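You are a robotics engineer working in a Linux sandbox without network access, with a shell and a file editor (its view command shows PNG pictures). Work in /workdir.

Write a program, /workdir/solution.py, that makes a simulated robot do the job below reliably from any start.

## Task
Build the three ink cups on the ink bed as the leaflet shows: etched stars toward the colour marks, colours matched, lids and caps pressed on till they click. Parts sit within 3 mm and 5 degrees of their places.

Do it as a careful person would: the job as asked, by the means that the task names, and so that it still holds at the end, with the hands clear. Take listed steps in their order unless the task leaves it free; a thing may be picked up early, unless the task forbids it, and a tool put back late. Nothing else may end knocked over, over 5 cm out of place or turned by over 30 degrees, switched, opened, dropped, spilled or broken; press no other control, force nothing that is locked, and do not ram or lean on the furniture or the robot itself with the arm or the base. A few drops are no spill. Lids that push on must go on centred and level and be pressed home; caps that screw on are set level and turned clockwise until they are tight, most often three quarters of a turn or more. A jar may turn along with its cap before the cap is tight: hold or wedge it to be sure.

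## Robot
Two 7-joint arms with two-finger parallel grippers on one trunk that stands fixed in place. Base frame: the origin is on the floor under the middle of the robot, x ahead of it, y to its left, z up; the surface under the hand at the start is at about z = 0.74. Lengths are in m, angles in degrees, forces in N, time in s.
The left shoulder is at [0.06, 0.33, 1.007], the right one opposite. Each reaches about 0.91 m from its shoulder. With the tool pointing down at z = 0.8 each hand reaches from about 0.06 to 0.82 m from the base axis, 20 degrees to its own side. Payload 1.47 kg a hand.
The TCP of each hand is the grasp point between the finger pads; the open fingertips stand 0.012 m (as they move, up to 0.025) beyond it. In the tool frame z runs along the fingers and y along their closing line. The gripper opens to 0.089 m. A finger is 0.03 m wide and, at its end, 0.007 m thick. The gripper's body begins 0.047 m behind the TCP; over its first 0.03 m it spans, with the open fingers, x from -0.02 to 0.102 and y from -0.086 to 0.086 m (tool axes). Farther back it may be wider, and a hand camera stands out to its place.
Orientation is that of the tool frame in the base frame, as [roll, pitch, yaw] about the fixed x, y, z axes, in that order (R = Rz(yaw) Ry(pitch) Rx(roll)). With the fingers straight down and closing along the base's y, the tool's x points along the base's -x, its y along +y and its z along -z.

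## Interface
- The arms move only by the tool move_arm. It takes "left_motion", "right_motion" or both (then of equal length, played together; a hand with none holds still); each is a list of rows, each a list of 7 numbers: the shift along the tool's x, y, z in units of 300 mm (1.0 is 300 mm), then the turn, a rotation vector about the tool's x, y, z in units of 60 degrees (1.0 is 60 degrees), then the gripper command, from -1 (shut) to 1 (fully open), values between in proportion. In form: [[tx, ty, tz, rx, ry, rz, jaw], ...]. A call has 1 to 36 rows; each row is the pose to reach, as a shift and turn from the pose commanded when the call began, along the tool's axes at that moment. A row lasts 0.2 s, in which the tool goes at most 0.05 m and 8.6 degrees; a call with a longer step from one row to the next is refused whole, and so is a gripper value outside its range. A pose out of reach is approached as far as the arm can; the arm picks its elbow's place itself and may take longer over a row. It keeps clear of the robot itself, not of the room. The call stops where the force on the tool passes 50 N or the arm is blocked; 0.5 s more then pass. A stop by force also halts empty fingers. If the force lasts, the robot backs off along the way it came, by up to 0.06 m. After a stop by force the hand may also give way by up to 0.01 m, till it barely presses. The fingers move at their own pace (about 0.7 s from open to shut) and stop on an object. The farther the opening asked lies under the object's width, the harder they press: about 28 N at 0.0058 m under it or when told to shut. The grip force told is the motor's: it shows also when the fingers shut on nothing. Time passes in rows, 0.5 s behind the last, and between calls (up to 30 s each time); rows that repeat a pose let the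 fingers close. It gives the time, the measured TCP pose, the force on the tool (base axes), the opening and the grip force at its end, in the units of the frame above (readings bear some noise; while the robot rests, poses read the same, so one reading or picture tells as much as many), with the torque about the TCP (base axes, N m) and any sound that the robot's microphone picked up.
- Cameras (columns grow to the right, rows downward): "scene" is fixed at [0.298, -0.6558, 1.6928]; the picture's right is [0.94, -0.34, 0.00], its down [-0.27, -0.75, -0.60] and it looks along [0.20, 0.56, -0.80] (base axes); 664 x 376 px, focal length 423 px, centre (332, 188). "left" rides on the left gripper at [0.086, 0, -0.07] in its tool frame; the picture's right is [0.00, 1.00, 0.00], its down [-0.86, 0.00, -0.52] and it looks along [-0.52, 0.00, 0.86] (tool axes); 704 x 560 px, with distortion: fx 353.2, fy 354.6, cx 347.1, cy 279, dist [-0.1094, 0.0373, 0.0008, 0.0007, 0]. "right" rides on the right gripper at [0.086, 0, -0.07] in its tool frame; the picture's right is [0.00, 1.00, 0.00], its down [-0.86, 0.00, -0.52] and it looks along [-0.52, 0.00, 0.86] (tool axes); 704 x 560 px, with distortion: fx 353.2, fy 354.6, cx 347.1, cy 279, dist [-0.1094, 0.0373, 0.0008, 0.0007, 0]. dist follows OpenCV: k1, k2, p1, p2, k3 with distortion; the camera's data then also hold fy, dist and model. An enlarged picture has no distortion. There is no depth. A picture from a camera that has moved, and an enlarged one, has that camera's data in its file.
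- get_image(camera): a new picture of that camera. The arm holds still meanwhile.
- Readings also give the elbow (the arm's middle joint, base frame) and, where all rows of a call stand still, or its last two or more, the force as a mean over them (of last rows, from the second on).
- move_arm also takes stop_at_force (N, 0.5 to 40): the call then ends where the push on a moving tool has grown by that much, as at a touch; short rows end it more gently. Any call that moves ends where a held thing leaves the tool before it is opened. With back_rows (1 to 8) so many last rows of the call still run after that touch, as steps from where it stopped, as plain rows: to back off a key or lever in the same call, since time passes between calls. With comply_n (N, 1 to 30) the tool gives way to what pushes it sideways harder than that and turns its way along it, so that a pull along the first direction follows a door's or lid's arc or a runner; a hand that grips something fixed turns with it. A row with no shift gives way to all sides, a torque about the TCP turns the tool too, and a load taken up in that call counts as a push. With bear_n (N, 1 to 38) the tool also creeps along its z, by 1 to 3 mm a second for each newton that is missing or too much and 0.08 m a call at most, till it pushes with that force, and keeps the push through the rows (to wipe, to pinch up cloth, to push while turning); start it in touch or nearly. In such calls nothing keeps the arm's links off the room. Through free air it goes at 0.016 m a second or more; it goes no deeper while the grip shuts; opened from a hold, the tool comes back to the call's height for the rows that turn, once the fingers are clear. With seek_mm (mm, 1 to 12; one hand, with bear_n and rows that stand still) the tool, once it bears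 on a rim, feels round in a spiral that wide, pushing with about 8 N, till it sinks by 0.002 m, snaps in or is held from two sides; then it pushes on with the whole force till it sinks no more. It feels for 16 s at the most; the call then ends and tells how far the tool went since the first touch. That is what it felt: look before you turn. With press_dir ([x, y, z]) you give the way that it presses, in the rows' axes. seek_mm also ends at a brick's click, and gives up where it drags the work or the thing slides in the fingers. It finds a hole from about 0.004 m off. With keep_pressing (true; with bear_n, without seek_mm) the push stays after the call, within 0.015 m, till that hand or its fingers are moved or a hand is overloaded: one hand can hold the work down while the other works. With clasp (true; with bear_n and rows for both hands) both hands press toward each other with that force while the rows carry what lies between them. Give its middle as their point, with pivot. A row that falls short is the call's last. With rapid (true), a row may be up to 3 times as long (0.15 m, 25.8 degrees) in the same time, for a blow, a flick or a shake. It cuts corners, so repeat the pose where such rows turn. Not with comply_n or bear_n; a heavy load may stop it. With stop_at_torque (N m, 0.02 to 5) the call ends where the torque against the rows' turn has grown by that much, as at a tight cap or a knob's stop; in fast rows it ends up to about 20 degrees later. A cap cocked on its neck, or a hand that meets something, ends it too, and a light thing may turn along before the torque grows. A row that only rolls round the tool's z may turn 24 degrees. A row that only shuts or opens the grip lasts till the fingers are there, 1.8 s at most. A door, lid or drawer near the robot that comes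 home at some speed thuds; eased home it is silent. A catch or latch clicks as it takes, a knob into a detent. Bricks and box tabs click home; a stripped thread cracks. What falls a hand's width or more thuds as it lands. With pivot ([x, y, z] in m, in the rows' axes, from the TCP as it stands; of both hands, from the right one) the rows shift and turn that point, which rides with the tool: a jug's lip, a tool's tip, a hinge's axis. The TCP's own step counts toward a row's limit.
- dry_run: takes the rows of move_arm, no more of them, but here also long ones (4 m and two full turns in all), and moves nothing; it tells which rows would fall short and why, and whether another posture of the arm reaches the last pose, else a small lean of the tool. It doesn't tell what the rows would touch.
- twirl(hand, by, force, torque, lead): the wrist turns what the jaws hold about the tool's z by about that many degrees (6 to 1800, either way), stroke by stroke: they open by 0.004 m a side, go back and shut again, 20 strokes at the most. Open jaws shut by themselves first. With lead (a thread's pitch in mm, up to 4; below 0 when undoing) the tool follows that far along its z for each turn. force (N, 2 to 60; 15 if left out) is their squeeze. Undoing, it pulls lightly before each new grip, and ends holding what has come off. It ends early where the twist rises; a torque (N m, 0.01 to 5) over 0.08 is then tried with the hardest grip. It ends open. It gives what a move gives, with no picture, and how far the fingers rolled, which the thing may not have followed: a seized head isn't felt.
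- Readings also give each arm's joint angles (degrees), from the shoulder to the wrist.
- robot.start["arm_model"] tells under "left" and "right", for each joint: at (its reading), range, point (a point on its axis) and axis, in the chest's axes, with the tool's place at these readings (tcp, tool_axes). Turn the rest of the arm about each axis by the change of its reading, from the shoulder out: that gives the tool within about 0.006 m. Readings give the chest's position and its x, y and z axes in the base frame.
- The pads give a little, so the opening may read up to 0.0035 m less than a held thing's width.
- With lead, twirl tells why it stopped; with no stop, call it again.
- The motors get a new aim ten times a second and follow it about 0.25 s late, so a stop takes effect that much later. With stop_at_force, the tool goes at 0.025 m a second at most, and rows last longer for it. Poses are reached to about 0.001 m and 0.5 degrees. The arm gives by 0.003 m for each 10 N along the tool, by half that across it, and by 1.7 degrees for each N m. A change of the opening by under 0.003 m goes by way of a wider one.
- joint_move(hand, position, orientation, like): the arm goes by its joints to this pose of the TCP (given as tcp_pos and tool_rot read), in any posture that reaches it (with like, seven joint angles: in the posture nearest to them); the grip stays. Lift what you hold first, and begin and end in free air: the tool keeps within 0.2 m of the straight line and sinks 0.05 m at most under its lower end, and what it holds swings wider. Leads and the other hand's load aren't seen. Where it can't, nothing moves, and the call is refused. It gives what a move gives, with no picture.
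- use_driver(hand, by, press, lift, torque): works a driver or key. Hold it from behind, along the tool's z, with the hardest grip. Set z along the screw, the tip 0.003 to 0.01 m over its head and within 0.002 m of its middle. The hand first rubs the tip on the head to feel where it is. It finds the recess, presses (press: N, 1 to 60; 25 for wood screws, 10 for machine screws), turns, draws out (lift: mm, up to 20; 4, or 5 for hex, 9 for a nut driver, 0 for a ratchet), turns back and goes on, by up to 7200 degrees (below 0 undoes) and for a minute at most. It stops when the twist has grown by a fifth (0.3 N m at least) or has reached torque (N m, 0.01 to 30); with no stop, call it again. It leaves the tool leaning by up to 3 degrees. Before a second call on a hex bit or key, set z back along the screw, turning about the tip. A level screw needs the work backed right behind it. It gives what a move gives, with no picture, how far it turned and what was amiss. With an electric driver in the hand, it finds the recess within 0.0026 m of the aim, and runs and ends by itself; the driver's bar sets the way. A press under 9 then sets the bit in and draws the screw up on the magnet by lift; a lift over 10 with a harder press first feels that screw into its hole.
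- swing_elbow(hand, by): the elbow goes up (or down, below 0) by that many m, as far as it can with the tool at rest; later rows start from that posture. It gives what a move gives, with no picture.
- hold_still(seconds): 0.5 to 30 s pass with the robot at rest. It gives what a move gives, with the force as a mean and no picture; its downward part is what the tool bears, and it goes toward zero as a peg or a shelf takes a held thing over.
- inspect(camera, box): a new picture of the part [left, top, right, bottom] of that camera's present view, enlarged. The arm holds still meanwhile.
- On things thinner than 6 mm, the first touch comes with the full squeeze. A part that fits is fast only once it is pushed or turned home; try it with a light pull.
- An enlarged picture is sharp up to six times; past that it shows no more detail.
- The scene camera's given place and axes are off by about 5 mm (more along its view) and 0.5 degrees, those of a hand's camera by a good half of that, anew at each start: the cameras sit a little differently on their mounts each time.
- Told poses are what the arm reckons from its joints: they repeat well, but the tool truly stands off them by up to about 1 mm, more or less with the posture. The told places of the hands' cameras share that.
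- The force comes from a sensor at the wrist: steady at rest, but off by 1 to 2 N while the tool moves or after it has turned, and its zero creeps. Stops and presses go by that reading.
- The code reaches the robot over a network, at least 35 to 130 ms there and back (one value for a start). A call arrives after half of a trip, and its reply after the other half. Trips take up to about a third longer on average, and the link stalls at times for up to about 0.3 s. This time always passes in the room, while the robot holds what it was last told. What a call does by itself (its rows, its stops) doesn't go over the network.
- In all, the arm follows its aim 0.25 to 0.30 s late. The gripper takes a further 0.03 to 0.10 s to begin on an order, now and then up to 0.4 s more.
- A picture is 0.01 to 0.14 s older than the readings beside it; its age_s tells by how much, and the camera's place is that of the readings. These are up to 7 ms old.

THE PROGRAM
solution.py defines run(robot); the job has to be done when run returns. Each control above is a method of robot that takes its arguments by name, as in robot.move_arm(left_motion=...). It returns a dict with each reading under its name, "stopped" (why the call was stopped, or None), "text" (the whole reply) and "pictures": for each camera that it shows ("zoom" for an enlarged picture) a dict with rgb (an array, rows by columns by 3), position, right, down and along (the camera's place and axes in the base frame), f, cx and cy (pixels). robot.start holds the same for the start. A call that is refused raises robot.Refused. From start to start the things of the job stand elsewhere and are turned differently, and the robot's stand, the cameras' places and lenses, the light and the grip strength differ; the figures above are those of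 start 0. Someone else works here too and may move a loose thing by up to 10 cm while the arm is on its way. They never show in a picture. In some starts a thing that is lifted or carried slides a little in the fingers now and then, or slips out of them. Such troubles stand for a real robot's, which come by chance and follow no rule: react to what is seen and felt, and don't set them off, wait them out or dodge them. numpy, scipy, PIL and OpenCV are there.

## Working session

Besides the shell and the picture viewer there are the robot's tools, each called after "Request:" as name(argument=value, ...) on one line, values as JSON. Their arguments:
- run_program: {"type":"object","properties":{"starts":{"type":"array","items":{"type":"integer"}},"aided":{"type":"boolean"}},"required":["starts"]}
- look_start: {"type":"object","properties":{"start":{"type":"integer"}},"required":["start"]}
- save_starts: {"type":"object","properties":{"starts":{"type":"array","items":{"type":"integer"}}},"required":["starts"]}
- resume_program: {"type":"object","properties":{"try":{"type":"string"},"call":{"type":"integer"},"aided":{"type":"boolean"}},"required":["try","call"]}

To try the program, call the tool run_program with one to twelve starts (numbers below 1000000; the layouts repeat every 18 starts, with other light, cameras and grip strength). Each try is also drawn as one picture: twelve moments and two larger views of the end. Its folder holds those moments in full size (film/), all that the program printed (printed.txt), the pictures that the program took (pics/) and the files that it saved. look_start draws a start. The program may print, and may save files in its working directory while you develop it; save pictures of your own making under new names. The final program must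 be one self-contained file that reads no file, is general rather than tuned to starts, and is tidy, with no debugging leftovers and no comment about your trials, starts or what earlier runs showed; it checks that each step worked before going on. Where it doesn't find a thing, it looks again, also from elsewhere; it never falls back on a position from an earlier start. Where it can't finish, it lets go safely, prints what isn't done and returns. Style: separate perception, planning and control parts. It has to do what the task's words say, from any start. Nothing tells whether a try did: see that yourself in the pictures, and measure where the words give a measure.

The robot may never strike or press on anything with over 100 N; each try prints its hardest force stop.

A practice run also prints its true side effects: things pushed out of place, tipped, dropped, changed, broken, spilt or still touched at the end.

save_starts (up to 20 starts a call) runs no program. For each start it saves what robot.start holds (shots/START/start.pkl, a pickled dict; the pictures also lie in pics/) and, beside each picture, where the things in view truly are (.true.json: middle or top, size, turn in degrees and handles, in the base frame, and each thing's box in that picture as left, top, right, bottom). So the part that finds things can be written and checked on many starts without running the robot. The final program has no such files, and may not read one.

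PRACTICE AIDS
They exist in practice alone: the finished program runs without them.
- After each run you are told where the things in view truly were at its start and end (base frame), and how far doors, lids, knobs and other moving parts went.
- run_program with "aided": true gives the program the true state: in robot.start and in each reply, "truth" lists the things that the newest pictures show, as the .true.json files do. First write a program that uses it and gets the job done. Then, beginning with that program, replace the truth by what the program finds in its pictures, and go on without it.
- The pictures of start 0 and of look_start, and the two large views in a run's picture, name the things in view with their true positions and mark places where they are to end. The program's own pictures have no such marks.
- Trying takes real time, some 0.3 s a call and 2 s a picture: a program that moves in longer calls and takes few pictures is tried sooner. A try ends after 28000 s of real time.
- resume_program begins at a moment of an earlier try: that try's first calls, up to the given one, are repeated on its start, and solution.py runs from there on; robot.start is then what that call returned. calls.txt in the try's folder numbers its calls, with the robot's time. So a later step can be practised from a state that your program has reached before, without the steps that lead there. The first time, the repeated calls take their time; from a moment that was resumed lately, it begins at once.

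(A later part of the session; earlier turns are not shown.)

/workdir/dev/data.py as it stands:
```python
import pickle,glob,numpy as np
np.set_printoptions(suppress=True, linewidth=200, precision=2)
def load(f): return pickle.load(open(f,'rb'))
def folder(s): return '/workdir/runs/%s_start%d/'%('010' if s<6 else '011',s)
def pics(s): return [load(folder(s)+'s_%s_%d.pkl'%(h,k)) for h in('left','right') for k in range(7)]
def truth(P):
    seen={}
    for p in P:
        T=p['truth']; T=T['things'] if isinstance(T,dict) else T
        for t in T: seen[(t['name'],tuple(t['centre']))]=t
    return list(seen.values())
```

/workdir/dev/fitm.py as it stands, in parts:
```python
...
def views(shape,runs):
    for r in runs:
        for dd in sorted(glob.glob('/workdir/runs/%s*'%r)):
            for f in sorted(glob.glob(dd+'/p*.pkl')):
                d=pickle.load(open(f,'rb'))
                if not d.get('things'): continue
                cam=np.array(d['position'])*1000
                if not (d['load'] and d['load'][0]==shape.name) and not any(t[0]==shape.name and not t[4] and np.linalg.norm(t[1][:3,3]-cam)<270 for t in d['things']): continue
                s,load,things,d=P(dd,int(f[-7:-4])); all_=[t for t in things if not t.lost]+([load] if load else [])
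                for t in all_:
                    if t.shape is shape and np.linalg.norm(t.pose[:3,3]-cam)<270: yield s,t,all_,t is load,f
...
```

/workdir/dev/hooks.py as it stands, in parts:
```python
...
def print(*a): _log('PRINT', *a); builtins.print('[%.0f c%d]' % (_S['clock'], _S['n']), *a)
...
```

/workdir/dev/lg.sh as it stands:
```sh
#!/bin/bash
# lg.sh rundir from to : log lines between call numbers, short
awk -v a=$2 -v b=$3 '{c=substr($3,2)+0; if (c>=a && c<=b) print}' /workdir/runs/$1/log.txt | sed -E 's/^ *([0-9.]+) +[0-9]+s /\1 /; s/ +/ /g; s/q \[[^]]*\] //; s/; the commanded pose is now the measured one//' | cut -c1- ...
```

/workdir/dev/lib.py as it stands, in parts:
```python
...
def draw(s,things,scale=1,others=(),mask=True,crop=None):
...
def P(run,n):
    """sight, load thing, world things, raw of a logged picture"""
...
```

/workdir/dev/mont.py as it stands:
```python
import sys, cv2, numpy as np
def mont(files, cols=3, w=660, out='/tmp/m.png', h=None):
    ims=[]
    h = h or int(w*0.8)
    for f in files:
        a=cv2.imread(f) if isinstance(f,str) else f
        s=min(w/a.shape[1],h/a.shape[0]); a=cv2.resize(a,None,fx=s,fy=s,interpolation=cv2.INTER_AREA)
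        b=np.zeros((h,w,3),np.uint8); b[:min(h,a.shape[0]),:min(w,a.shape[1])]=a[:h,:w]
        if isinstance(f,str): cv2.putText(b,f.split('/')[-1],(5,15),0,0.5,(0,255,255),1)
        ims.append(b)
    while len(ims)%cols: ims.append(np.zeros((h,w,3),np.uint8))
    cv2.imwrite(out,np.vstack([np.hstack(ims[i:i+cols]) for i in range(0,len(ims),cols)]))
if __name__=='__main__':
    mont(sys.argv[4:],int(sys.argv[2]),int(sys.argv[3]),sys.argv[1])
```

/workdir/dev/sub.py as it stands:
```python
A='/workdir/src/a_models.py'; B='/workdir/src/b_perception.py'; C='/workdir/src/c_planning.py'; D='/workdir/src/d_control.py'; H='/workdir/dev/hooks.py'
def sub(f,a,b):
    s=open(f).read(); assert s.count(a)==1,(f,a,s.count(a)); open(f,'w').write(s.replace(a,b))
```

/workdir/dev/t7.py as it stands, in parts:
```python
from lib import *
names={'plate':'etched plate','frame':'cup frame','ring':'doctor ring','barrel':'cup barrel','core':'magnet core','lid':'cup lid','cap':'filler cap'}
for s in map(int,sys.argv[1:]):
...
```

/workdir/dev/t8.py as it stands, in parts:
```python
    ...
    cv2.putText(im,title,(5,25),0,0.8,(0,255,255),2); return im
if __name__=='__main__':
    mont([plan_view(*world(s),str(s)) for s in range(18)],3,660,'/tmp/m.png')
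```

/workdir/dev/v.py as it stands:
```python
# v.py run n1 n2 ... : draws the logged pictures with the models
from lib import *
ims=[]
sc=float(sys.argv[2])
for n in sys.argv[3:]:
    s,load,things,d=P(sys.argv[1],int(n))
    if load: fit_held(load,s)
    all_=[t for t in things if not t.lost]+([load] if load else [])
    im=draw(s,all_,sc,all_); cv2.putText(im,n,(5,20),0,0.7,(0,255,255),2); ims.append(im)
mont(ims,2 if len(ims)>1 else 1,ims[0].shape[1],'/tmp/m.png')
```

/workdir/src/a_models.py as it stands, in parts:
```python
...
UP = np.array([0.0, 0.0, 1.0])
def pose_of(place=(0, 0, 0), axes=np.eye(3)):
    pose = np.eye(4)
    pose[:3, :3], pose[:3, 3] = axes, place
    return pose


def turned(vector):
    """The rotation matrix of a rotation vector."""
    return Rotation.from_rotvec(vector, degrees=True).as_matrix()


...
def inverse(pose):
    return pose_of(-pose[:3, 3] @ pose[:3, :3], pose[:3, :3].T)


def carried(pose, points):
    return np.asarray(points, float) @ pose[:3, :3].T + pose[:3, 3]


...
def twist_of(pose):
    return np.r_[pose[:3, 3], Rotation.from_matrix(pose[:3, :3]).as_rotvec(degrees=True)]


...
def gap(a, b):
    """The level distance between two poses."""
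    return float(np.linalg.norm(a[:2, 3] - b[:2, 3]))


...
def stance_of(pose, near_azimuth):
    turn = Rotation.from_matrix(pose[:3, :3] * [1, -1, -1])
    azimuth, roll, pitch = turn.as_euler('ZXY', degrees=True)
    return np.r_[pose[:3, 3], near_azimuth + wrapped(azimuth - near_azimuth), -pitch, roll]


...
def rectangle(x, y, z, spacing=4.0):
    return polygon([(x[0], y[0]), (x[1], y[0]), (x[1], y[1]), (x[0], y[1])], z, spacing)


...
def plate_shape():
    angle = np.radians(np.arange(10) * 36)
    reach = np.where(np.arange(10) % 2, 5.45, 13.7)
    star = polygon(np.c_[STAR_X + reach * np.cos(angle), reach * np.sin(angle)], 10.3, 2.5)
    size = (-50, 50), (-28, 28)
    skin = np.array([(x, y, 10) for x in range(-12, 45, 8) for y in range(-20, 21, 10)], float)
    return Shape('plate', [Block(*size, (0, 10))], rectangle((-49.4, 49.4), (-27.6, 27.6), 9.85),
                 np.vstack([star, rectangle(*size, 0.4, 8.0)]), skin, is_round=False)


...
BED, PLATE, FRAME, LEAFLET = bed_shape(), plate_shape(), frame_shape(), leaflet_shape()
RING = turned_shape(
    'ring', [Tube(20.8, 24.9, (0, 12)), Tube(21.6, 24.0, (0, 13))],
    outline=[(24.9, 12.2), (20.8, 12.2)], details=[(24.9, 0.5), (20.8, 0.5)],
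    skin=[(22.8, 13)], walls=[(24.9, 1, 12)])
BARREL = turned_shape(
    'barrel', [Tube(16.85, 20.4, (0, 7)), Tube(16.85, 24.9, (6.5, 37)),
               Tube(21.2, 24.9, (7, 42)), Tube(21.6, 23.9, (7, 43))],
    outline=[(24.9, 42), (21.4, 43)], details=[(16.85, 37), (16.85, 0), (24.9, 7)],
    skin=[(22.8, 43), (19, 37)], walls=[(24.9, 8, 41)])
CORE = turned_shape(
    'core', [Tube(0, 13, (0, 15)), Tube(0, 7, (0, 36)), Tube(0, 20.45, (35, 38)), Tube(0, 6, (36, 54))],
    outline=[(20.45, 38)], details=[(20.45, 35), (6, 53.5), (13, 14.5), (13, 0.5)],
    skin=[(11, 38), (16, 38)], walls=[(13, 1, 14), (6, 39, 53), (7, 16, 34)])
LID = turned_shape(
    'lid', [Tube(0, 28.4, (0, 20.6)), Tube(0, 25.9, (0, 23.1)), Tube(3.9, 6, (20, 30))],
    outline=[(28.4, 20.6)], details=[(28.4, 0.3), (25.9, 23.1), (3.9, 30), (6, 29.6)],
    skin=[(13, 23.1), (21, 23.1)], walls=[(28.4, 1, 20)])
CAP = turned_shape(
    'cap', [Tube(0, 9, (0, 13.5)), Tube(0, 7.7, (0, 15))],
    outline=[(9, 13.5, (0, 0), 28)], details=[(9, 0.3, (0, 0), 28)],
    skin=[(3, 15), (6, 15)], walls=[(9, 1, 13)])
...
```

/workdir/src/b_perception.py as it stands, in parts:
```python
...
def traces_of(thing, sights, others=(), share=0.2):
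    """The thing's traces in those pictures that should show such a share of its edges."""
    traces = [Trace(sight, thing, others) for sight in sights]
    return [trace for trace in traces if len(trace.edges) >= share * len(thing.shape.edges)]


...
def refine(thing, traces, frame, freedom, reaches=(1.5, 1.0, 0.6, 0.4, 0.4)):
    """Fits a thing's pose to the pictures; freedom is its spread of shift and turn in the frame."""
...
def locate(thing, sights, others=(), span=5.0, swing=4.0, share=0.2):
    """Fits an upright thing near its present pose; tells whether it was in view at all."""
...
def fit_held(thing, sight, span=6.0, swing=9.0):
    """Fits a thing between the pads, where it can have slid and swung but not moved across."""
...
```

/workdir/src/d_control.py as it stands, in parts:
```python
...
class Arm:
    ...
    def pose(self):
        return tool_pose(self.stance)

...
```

```bash
cd /workdir/dev && cat > bias.py <<'EOF'
# estimated minus true places in lookout pictures (tool's level axes): held part, its base, picks
from lib import *
np.set_printoptions(suppress=True,precision=1,linewidth=200)
NAME={'plate':'etched plate','frame':'cup frame','ring':'doctor ring','barrel':'cup barrel','core':'magnet core','lid':'cup lid','cap':'filler cap','bed':'ink bed'}
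def true_of(t,d):
    mid=carried(t.pose,(0,0,t.shape.height/2))
    o=[np.array(x['centre'])*1000 for x in d['truth'] or [] if x['name']==NAME[t.shape.name] and 'centre' in x]
    o=[x for x in o if np.linalg.norm(x-mid)<9]
    return mid-o[0] if o else None
BASE={PLATE:BED,FRAME:BED,RING:FRAME,BARREL:RING,CORE:BARREL,LID:BARREL,CAP:LID}
if __name__=='__main__':
  for dd in [x for r in sys.argv[1:] for x in sorted(glob.glob('/workdir/runs/%s*'%r))]:
    R={}
    for f in sorted(glob.glob(dd+'/p*.pkl'))[18:]:
        s,load,things,d=P(dd,int(f[-7:-4]))
        if not things: continue
        st=stance_of(s.tool,0); Z=turned(st[3]*UP)
        if load:
            nom=load.pose.copy(); ok=fit_held(load,s); e=true_of(load,d)
            bs=[t for t in things if t.shape is BASE[load.shape] and t.built]
            if not bs or e is None: continue
            b=min(bs,key=lambda t:gap(t.pose,load.pose)); seen=replace(b)
            locate(seen,[s],[t for t in things if t is not b]+[load],3,0.5)
            eb=true_of(seen,d) if b.shape is not BED else seen.pose[:3,3]-np.r_[np.round(b.pose[:2,3]/50)*50,756]
            if eb is None: continue
            print(f[-8:-4],d['hand'][0],'%-7s'%load.shape.name,st[3:5].round(),'held',e@Z,'nominal',(e+(nom-load.pose)[:3,3])@Z,'base',eb@Z,'rel',(e-eb)@Z)
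            R.setdefault(d['hand'],[]).append(np.r_[e@Z,(e+(nom-load.pose)[:3,3])@Z,eb@Z,(e-eb)@Z])
    for h,v in R.items(): print(dd[-12:],h,len(v),np.round(np.median(v,0),2).reshape(4,3).tolist())
EOF
python3 bias.py 014_start4; grep -h mount ../runs/014_start*/log.txt; python3 fitm.py plate,frame,ring,barrel,core,lid,cap 014_start4
```

```text
p024 r plate   [0. 0.] held [ 0.3  0.5 -1. ] nominal [ 2.2  0.5 -1.1] base [ 0.6  0.7 -1. ] rel [-0.3 -0.2  0. ]
p029 l plate   [-0. 10.] held [ 0.5  1.1 -1. ] nominal [ 1.1  1.2 -0.9] base [ 0.6  1.  -1. ] rel [-0.1  0.1 -0. ]
p032 l plate   [-0.  0.] held [ 0.9  0.3 -0. ] nominal [ 1.7  0.4 -0.6] base [ 0.5  0.8 -1. ] rel [ 0.3 -0.5  1. ]
p035 r frame   [90. -0.] held [ 0.5 -0.6 -1.2] nominal [ 1.8 -0.4 -1.6] base [ 0.9 -4.2 -1. ] rel [-0.4  3.6 -0.2]
p038 r ring    [20.  0.] held [ 0.3  0.4 -1.1] nominal [ 1.7  0.4 -1.2] base [ 1.  -0.1 -2. ] rel [-0.7  0.4  0.9]
p041 l ring    [-20.  10.] held [ 0.5  0.7 -0.6] nominal [ 0.5  0.8 -0.7] base [ 0.3  0.4 -2. ] rel [0.2 0.4 1.4]
p044 l ring    [-10.  20.] held [ 0.2  0.4 -1. ] nominal [ 0.1  0.4 -1.2] base [ 0.  -0.1 -2. ] rel [0.2 0.5 1. ]
p047 l barrel  [-40.  28.] held [-0.   1.  -0.8] nominal [-0.6  1.  -1.1] base [-0.1  0.2 -0.5] rel [ 0.   0.8 -0.3]
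p050 l barrel  [-40.  20.] held [-0.1  0.6 -1.3] nominal [-0.2  0.7 -1.3] base [-0.3  0.8 -2.5] rel [ 0.2 -0.2  1.2]
p053 r barrel  [30.  0.] held [ 0.3  0.1 -0.6] nominal [ 1.4  0.2 -0.8] base [ 0.2  0.7 -0.5] rel [ 0.  -0.6 -0.1]
p056 r core    [30.  0.] held [ 0.8  0.3 -0.1] nominal [ 1.8  0.4 -1.3] base [ 0.4  0.4 -0.5] rel [ 0.4 -0.1  0.4]
p059 r core    [20. -0.] held [-2.3  1.3 -4.3] nominal [ 1.3  1.4 -1.4] base [ 0.1 -0.1 -2.5] rel [-2.4  1.5 -1.8]
p062 r core    [10.  0.] held [-1.9  1.4 -3.7] nominal [ 1.2  1.4 -1.3] base [ 0.2  0.8 -0.5] rel [-2.1  0.6 -3.2]
p065 r lid     [30.  0.] held [ 0.6  0.6 -0.9] nominal [ 1.7  0.6 -1.9] base [ 0.9  0.7 -0.5] rel [-0.3 -0.1 -0.4]
p068 r lid     [30.  0.] held [ 0.8  0.2 -0.8] nominal [ 2.   0.2 -1.7] base [ 0.2  0.8 -2.5] rel [ 0.7 -0.6  1.7]
p071 r lid     [30.  0.] held [0.5 0.6 0.2] nominal [ 1.2  0.7 -1.1] base [ 0.7  0.2 -0.5] rel [-0.1  0.5  0.7]
s/014_start4 right 10 [[0.39, 0.4, -0.92], [1.71, 0.49, -1.29], [0.48, 0.55, -0.74], [-0.27, 0.16, -0.01]]
s/014_start4 left 6 [[0.35, 0.66, -0.89], [0.3, 0.73, -0.96], [0.17, 0.6, -1.49], [0.17, 0.24, 0.99]]
  78.9   93s c46 left mount [-1.6 -2.   6.3  0.   0.4 -0.3] shift [-0.7  0.2  0.8] offset [0.2 0.1 0.2]
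  78.9   93s c46 right mount [-1.9  1.9  4.4 -0.2  0.1 -0.1] shift [-1.1  0.7  0.3] offset [-0.2 -0.1 -0.2]
  71.3   82s c42 left mount [ 2.3  1.5 -1.  -0.1  0.4 -0.3] shift [-0.9 -0.4  0.9] offset [ 0.3 -0.1  0.5]
  71.3   82s c42 right mount [-0.3 -0.9  5.7 -0.1 -0.3 -0.2] shift [-1.6 -0.6 -0. ] offset [-0.3  0.1 -0.5]
plate 43 views 3 held
  side z9.8        [ 0.08 -0.17  0.  ] sd [0.06 0.31] n 1146 seen 0.83
  end z9.8         [ 0.12 -0.04  0.  ] sd [0.12 0.33] n 725 seen 0.87
  star             [0.08 0.04 0.03] sd [0.03 0.3 ] n 1266 seen 0.88
  end z0.4         [ 0.12 -0.03  0.  ] sd [0.3  0.86] n 64 seen 0.57
  side z0.4        [-0.04  0.07  0.  ] sd [0.26 0.52] n 99 seen 0.63
frame 27 views 1 held
  hole             [-0.07  0.44 -0.15] sd [0.04 0.13] n 1894 seen 0.59
  end z2.2         [0.05 0.46 0.  ] sd [0.21 0.37] n 227 seen 0.48
  x-35.8 z2.2      [-0.07  0.65  0.  ] sd [0.4  0.38] n 519 seen 0.20
  pin              [-0.17  0.87 -0.31] sd [0.1  0.28] n 301 seen 0.33
  x36.0 z20.0      [0.16 0.34 0.  ] sd [0.38 0.42] n 867 seen 0.92
  x31.2 z20.0      [-0.12 -0.73  0.  ] sd [0.38 0.43] n 878 seen 0.63
  x35.9 z2.2       [ 0.02 -1.52  0.  ] sd [0.39 0.72] n 721 seen 0.87
  end z20.0        [-0.33 -0.43  0.  ] sd [0.38 0.64] n 39 seen 0.40
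ring 19 views 3 held
  r24.90 z12.2     [-0.04  0.14  0.  ] sd [0.07 0.41] n 768 seen 0.80
  r20.80 z12.2     [0.13 0.02 0.  ] sd [0.07 0.41] n 685 seen 0.76
  r24.90 z0.5      [-0.07  0.01  0.  ] sd [0.18 0.6 ] n 187 seen 0.64
  r20.80 z0.5      [0.17 0.24 0.  ] sd [0.2  0.52] n 192 seen 0.57
  wall 24.90       [-0.12  0.    0.  ] sd [0.13 1.  ] n 98 seen 0.75
barrel 34 views 3 held
  r24.90 z42.0     [-0.01  0.08  0.  ] sd [0.06 0.32] n 1315 seen 0.76
  r21.40 z43.0     [0.09 0.19 0.  ] sd [0.05 0.32] n 1166 seen 0.81
  r16.85 z37.0     [-0.02  0.01  0.  ] sd [0.06 0.34] n 562 seen 0.90
  r16.85 z0.0      [0.02 0.09 0.  ] sd [0.19 0.55] n 218 seen 0.63
  r24.90 z7.0      [-0.01 -0.14  0.  ] sd [0.1  0.45] n 667 seen 0.62
  wall 24.90       [-0.03  0.    0.  ] sd [0.06 1.  ] n 705 seen 0.83
core 17 views 3 held
  r20.45 z38.0     [0.17 0.17 0.  ] sd [0.08 0.48] n 483 seen 0.80
  r20.45 z35.0     [0.03 0.24 0.  ] sd [0.15 0.56] n 189 seen 0.73
  r6.00 z53.5      [-0.25 -0.18  0.  ] sd [0.1  0.44] n 186 seen 0.71
  r13.00 z14.5     [-0.1   0.38  0.  ] sd [0.3  0.71] n 55 seen 0.65
  r13.00 z0.5      [ 0.03 -0.46  0.  ] sd [0.31 0.8 ] n 57 seen 0.55
  wall 13.00       [-0.24 -0.    0.  ] sd [0.25 1.  ] n 32 seen 0.50
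  wall 6.00        [-0. -0.  0.] sd [0.1 1. ] n 112 seen 0.91
lid 29 views 3 held
  r28.40 z20.6     [0.15 0.38 0.  ] sd [0.07 0.34] n 1346 seen 0.73
  r28.40 z0.3      [-0.04 -0.08  0.  ] sd [0.1  0.46] n 633 seen 0.72
  r25.90 z23.1     [0.23 0.62 0.  ] sd [0.07 0.33] n 1249 seen 0.60
  r3.90 z30.0      [-0.13  0.3   0.  ] sd [0.07 0.32] n 259 seen 0.95
  r6.00 z29.6      [-0.22  0.62  0.  ] sd [0.11 0.37] n 259 seen 0.35
  wall 28.40       [0. 0. 0.] sd [0.08 1.  ] n 301 seen 0.89
cap 21 views 3 held
  r9.00 z13.5      [-0.08  0.38  0.  ] sd [0.07 0.6 ] n 494 seen 0.65
  r9.00 z0.3       [-0.14 -0.24  0.  ] sd [0.11 0.67] n 290 seen 0.94
  wall 9.00        [-0.11  0.    0.  ] sd [0.09 1.  ] n 137 seen 0.97
```

```bash
cd /workdir && for c in 127 141 154 168 181 195 208 221 234 247 260 273; do dev/lg.sh 014_start4 $((c+1)) $((c+2)) 330 | grep -v INSERTED | sed 's/stopped in row 3 (\w* hand)://; s/the \w* tool went since the first touch//; s/{.*}//; s/ e1[0-9]* / /'; done; grep ' insert ' runs/014_start4/log.txt | awk '{print $3,$7,$8}' | tr '\n' ';'
```

```text
270.8 c128 r 3  [ 672.4 -185.8 798.1 20.3 0.2 0. ] dev [-0.3 0.5 8.3] w49.2 F [0.4 0.1 0.6] dt1.2 STOP 
281.5 c129 r 3  [ 672.1 -186.9 794. 21.5 -0.8 0.8] dev [-0.7 -0.6 -4.2] w49.2 F [-0.5 -0.3 1.8] dt10.7 STOP [': [-0.0008, -0.001, -0.0041]', ' it sank and bears again, or is held from two sides']
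304.5 c142 l 3  [669.2 -98. 799.2 -20. 10.3 0. ] dev [ 0.7 -0.4 7.2] w49.6 F [-0.1 0.2 0.3] dt1.4 STOP 
313.6 c143 l 3  [669.4 -99.3 795.9 -18.6 9.9 -0.6] dev [ 0.9 -1.9 -3.3] w49.6 F [-0.6 0.1 0.6] dt9.1 STOP [': [0.0004, -0.0013, -0.0032]', ' it sank and bears again, or is held from two sides']
332.1 c155 l 3  [671.5 -12.2 798.8 -9.8 20.6 0.1] dev [ 0.8 -0.2 5.3] w50.0 F [-0.3 -0.1 0. ] dt1.4 STOP 
349.3 c156 l 3  [669.3 -10.4 796.9 -11.1 20.6 -0.4] dev [-1.4 1.5 -1.9] w50.0 F [-3.2 0.5 10.6] dt17.2 [': [-0.0021, 0.002, -0.0018]']
368.8 c169 l 4  [ 669.2 -185.3 825.5 -39.5 28.3 -0.1] dev [ 1.2 -0.2 8.8] w50.0 F [-0.2 0.2 0.5] dt1.6 STOP 
377.3 c170 l 3  [ 670.4 -185.7 818.4 -38.9 28.3 0.2] dev [ 2.2 -0.6 -7.1] w49.2 F [ 0.1 0.1 -0.7] dt8.5 STOP [': [0.0016, -0.0004, -0.0071]', ' it sank and bears again, or is held from two sides']
398.1 c182 l 4  [670.2 -98.5 826.7 -39.9 20.2 -0.1] dev [ 0.3 0.2 10.3] w49.2 F [ 0.1 0.2 -1. ] dt1.4 STOP 
408.0 c183 l 3  [ 672.9 -100.1 819.5 -38.9 20.4 -0.5] dev [ 3.1 -1.4 -7.2] w48.8 F [-0.4 0.2 -1.1] dt9.9 STOP [': [0.0027, -0.001, -0.0071]', ' it sank and bears again, or is held from two sides']
431.7 c196 r 4  [670.8 -9.6 821.3 30.1 0.3 -0.2] dev [-0.2 -0.1 8.8] w49.2 F [ 0.4 0. -0.1] dt1.3 STOP 
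436.1 c197 r 3  [669.4 -12.2 815.3 30.1 0.2 -0.1] dev [-1.4 -2.6 -6. ] w49.2 F [0. 0.1 0.6] dt4.4 STOP [': [-0.0015, -0.0025, -0.0057]', ' it sank and bears again, or is held from two sides']
454.8 c209 r 11  [671.1 -10.3 846.1 30.1 0. 0.1] dev [0.5 0.2 9.7] w12.0 F [-0.2 0. -1.4] dt2.8 STOP 
458.4 c210 r 3  [671.2 -11.4 840. 30.1 -0.1 0.1] dev [ 0.6 -0.8 -6.1] w12.0 F [-0.2 -0.2 0.1] dt3.6 STOP [': [-0.0002, -0.0008, -0.0058]', ' it sank and bears again, or is held from two sides']
477.4 c222 r 11  [675.7 -98.8 847.4 20. -0.1 -0.1] dev [-0.1 0. 7.3] w12.0 F [ 0. -0.4 -1.2] dt2.9 STOP 
481.8 c223 r 3  [ 674.9 -100.6 840.8 20.1 -0.4 0.3] dev [-0.9 -1.8 -6.6] w12.0 F [0.3 0.1 0.7] dt4.4 STOP [': [-0.0014, -0.0018, -0.0059]', ' it sank and bears again, or is held from two sides']
501.9 c235 r 11  [ 674.4 -186. 845.7 10.2 0.3 0. ] dev [ 1. -0.2 6.4] w12.0 F [ 0. -0.2 0.1] dt2.9 STOP 
510.2 c236 r 3  [ 670.2 -187.6 838.8 10.8 -0.2 -0.1] dev [-3.2 -1.9 -7. ] w12.0 F [-0.7 -0.2 1. ] dt8.3 STOP [': [-0.0037, -0.0017, -0.0067]', ' it sank and bears again, or is held from two sides']
528.9 c248 r 7  [671.1 -10.2 838.6 30. 0.2 0.1] dev [-0.1 0.3 9.9] w56.0 F [ 0. -0.1 0.2] dt1.9 STOP 
533.4 c249 r 3  [670.3 -13.4 832.6 30.1 0.9 0.1] dev [-0.9 -2.8 -6. ] w56.0 F [0. 0.1 0.8] dt4.5 STOP [': [-0.0011, -0.003, -0.0059]', 'heard: snap', ' it sank and bears again, or is held from two sides']
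551.0 c261 r 6  [675. -99.3 838.9 29.9 0.3 0.2] dev [ 1.1 0.2 11.1] w56.8 F [ 0.1 -0.3 -0.7] dt1.8 STOP 
558.4 c262 r 3  [ 675.1 -101.8 832.6 30.1 0.7 1.3] dev [ 1. -2.2 -6.3] w56.8 F [0. 0.5 0.5] dt7.4 STOP [': [0.0003, -0.0034, -0.0061]', 'heard: snap', ' it sank and bears again, or is held from two sides']
577.4 c274 r 6  [ 673.2 -186.5 838.3 30.2 0.5 0. ] dev [ 1.1 -0.4 9.7] w56.4 F [-0.3 0.1 -0.3] dt1.8 STOP 
582.8 c275 r 3  [ 671.7 -187.3 831.5 30.9 1.5 -0.4] dev [-0.5 -1.2 -6.8] w56.0 F [-0.5 -0.2 0.4] dt5.4 STOP [': [-0.0011, -0.0009, -0.0066]', 'heard: snap', ' it sank and bears again, or is held from two sides']
c64 -187.2 779.5;c85 781.8 0.1;c98 778.2 0.;c112 800.8 90.;c126 -186.3 792.8;c140 795. -19.8;c153 796.5 -9.8;c167 -185.1 819.7;c180 819.4 -39.9;c194 815.5 30.1;c207 839.4 30.1;c220 843.1 20.1;c233 -185.8 842.4;c246 831.7 30.1;c259 830.9 30.1;c272 -186.1 831.6;c285 860.8 30.1;c298 -100.2 858.5;c310 -186.3 859.1;
```

```bash
cd /workdir/dev && python3 - <<'EOF'
from sub import *
sub(A,"rectangle((-49.4, 49.4), (-27.6, 27.6), 9.85)","rectangle((-49.5, 49.5), (-27.65, 27.65), 9.8)")
sub(A,"outline=[(28.4, 20.6)], details=[(28.4, 0.3), (25.9, 23.1), (3.9, 30), (6, 29.6)]","outline=[(28.5, 20.8)], details=[(28.4, 0.3), (26.1, 23.4), (3.8, 30.1), (5.8, 29.9)]")
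sub(A,"outline=[(20.45, 38)], details=[(20.45, 35), (6, 53.5),","outline=[(20.6, 38)], details=[(20.5, 35.1), (5.8, 53.3),")
sub(A,"outline=[(9, 13.5, (0, 0), 28)], details=[(9, 0.3, (0, 0), 28)]","outline=[(8.9, 13.9, (0, 0), 28)], details=[(8.9, 0.1, (0, 0), 28)]")
EOF
cat > chk.py <<'EOF'
# free fits of built parts in the pictures taken after letting go
from lib import *
np.set_printoptions(suppress=True,precision=1,linewidth=200)
for dd in [x for r in sys.argv[1:] for x in sorted(glob.glob('/workdir/runs/%s*'%r))]:
    nb=1
    for f in sorted(glob.glob(dd+'/p*.pkl'))[18:]:
        s,load,things,d=P(dd,int(f[-7:-4]))
        b=[t for t in things if t.built]
        if len(b)>nb:
            t=b[-1]; t2=replace(t); oth=[o for o in things if o is not t]; locate(t2,[s],oth,3,1); s0=t2.score
            tr=traces_of(t2,[s],oth); refine(t2,tr,pose_of(carried(t2.pose,t2.shape.level*UP)),(5,5,3,5,5,.001 if t.shape.is_round else 5),(1.5,1,.6,.4,.4,.4))
            print(f[-8:-4],'%-7s'%t.shape.name,'%.2f %.2f'%(s0,t2.score),twist_of(inverse(t.pose)@t2.pose))
        nb=len(b)
EOF
python3 chk.py 013 014; python3 - <<'EOF'
from lib import *
ims=[]
for n in (56,59,62):
    s,load,things,d=P('014_start4',n); nom=replace(load); fit_held(load,s)
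    ims+= [draw(s,[nom],3,crop=50),draw(s,[load],3,crop=50)]
mont(ims[0::2]+ims[1::2],3,560,'/tmp/m.png',h=560)
EOF
```

```text
Traceback (most recent call last):
  File "/workdir/dev/chk.py", line 11, in <module>
    tr=traces_of(t2,[s],oth); refine(t2,tr,pose_of(carried(t2.pose,t2.shape.level*UP)),(5,5,3,5,5,.001 if t.shape.is_round else 5),(1.5,1,.6,.4,.4,.4))
                              ~~~~~~^^^^^^^^^^^^^^^^^^^^^^^^^^^^^^^^^^^^^^^^^^^^^^^^^^^^^^^^^^^^^^^^^^^^^^^^^^^^^^^^^^^^^^^^^^^^^^^^^^^^^^^^^^^^^^^^^^^
  File "/workdir/src/b_perception.py", line 217, in refine
    weights, pull, support = map(sum, zip(*(trace.evidence(thing.pose, frame, reach) for trace in traces)))
    ^^^^^^^^^^^^^^^^^^^^^^
ValueError: not enough values to unpack (expected 3, got 0)
```

View /tmp/m.png

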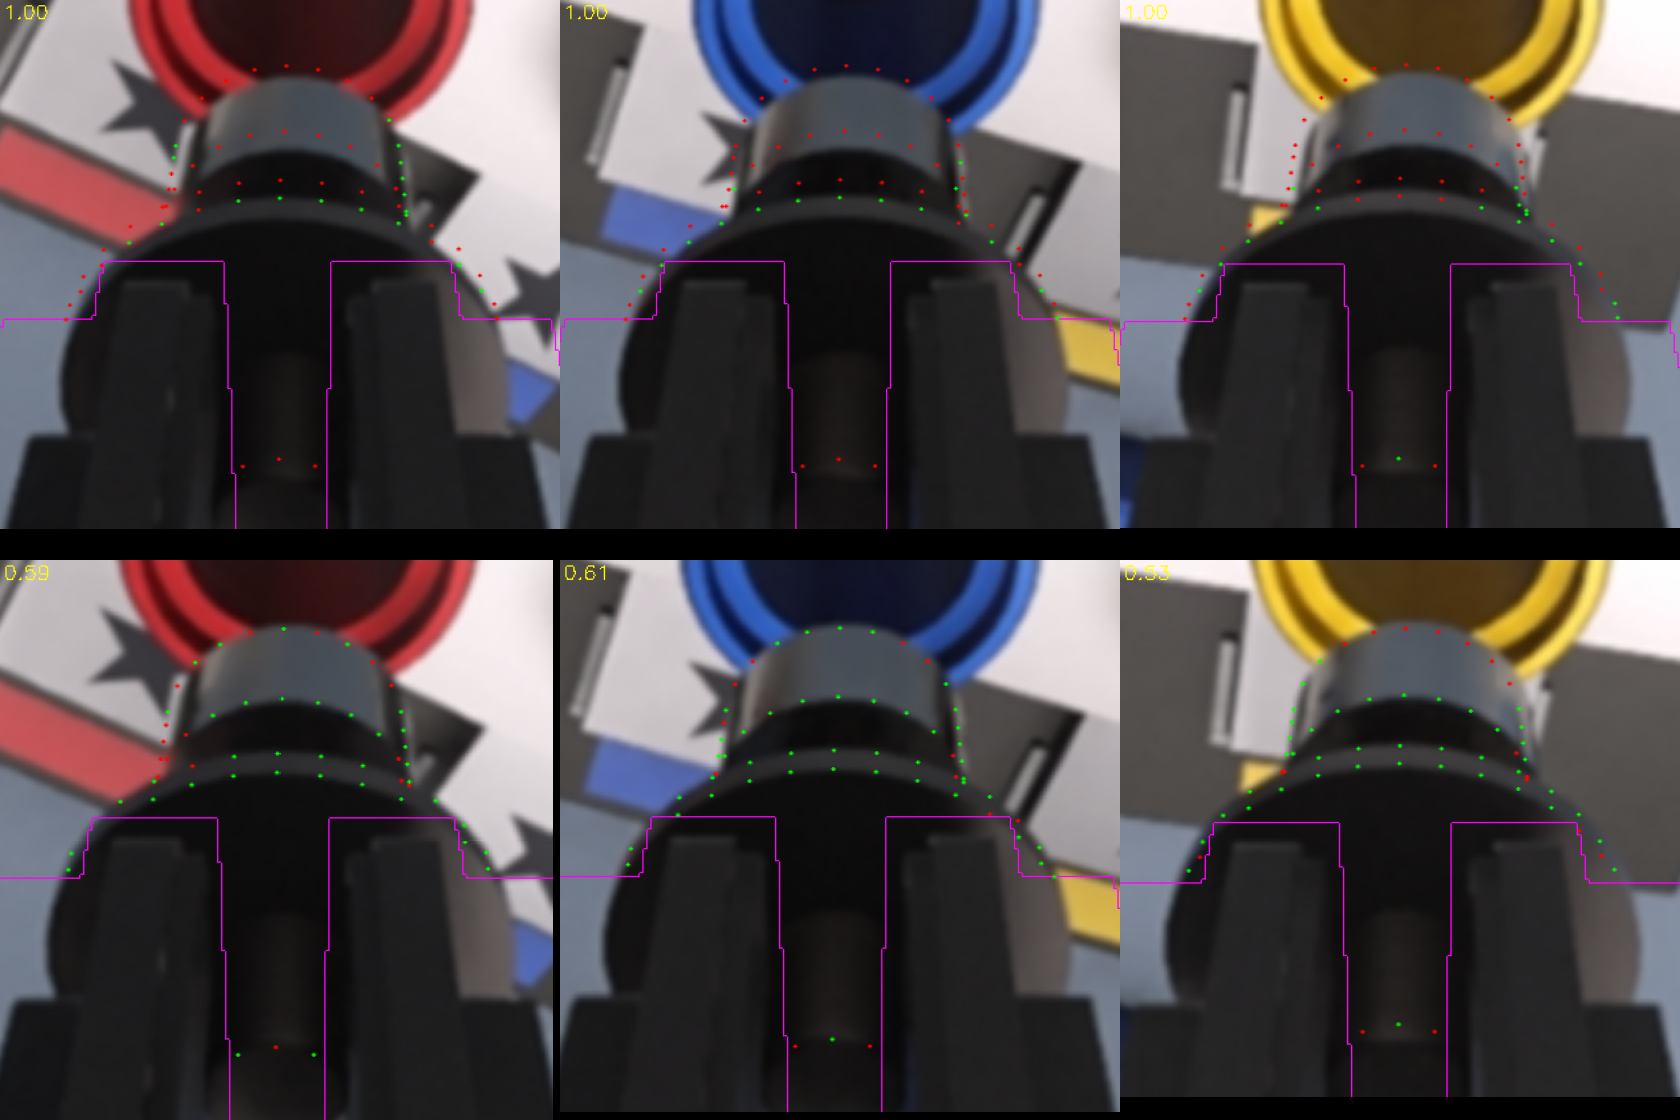

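```bash
cd /workdir/dev && sed -i 's/if len(b)>nb:/if len(b)>nb and gap(b[-1].pose,s.tool)<60:/' chk.py && python3 chk.py 013 014; python3 v.py 014_start6 1 24 25 26 28
```

```text
p023 plate   0.88 0.86 [-1.1 -0.3 -0.8 -1.3  1.4  0.3]
p028 plate   0.90 0.91 [-0.7 -0.  -0.5  0.1  0.5 -0. ]
p031 plate   0.85 0.88 [-0.1 -0.   0.2 -0.9 -0.1  0.2]
p025 plate   0.87 0.91 [-0.7 -0.5 -1.  -0.5  0.4  0.2]
p030 plate   0.72 0.92 [-0.5  0.5  1.3  3.6  0.5 -0.6]
p033 plate   0.88 0.89 [-0.4  0.4 -0.1 -0.4 -0.1  0.3]
p036 frame   0.57 0.71 [-0.3  0.2  1.1  0.2  1.6  0.1]
p039 ring    0.58 0.62 [-0.4  0.5 -0.6  0.8 -0.8  0. ]
p042 ring    0.63 0.79 [-0.2 -0.8  1.2  1.7  2.1  0. ]
p045 ring    0.85 0.85 [-1.7  2.  -0.3  0.   0.1  0. ]
p048 barrel  0.72 0.72 [ 1.9  0.3  0.6 -0.4 -0.3 -0. ]
p051 barrel  0.67 0.83 [ 2.3 -0.4  2.1  0.6  2.3  0. ]
p054 barrel  0.81 0.82 [-0.6 -1.1  0.   0.1 -0.3  0. ]
p057 core    0.92 0.91 [ 1.1  0.8  0.3 -0.  -0.3 -0. ]
p060 core    0.75 0.92 [0.  0.4 1.3 0.2 2.  0. ]
p063 core    0.84 0.81 [ 0.5 -0.   1.1 -0.7 -0.1 -0. ]
p066 lid     0.75 0.78 [ 0.  -0.9  0.7 -0.1  0.  -0. ]
p069 lid     0.58 0.79 [ 1.6 -0.2  1.7  0.1  2.7  0. ]
p072 lid     0.70 0.73 [ 0.2  0.2  0.9 -0.   0.2  0. ]
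p075 cap     0.72 0.76 [-0.8 -0.7 -1.3  3.1 -4.1  0. ]
p078 cap     0.77 0.89 [ 0.1  0.5 -0.8  2.1 -2.5  0. ]
p081 cap     0.86 0.90 [-0.5 -0.3 -1.6  0.8 -4.8 -0. ]
p021 plate   0.86 0.93 [-0.8  0.6 -1.2 -0.   0.4  0.5]
```

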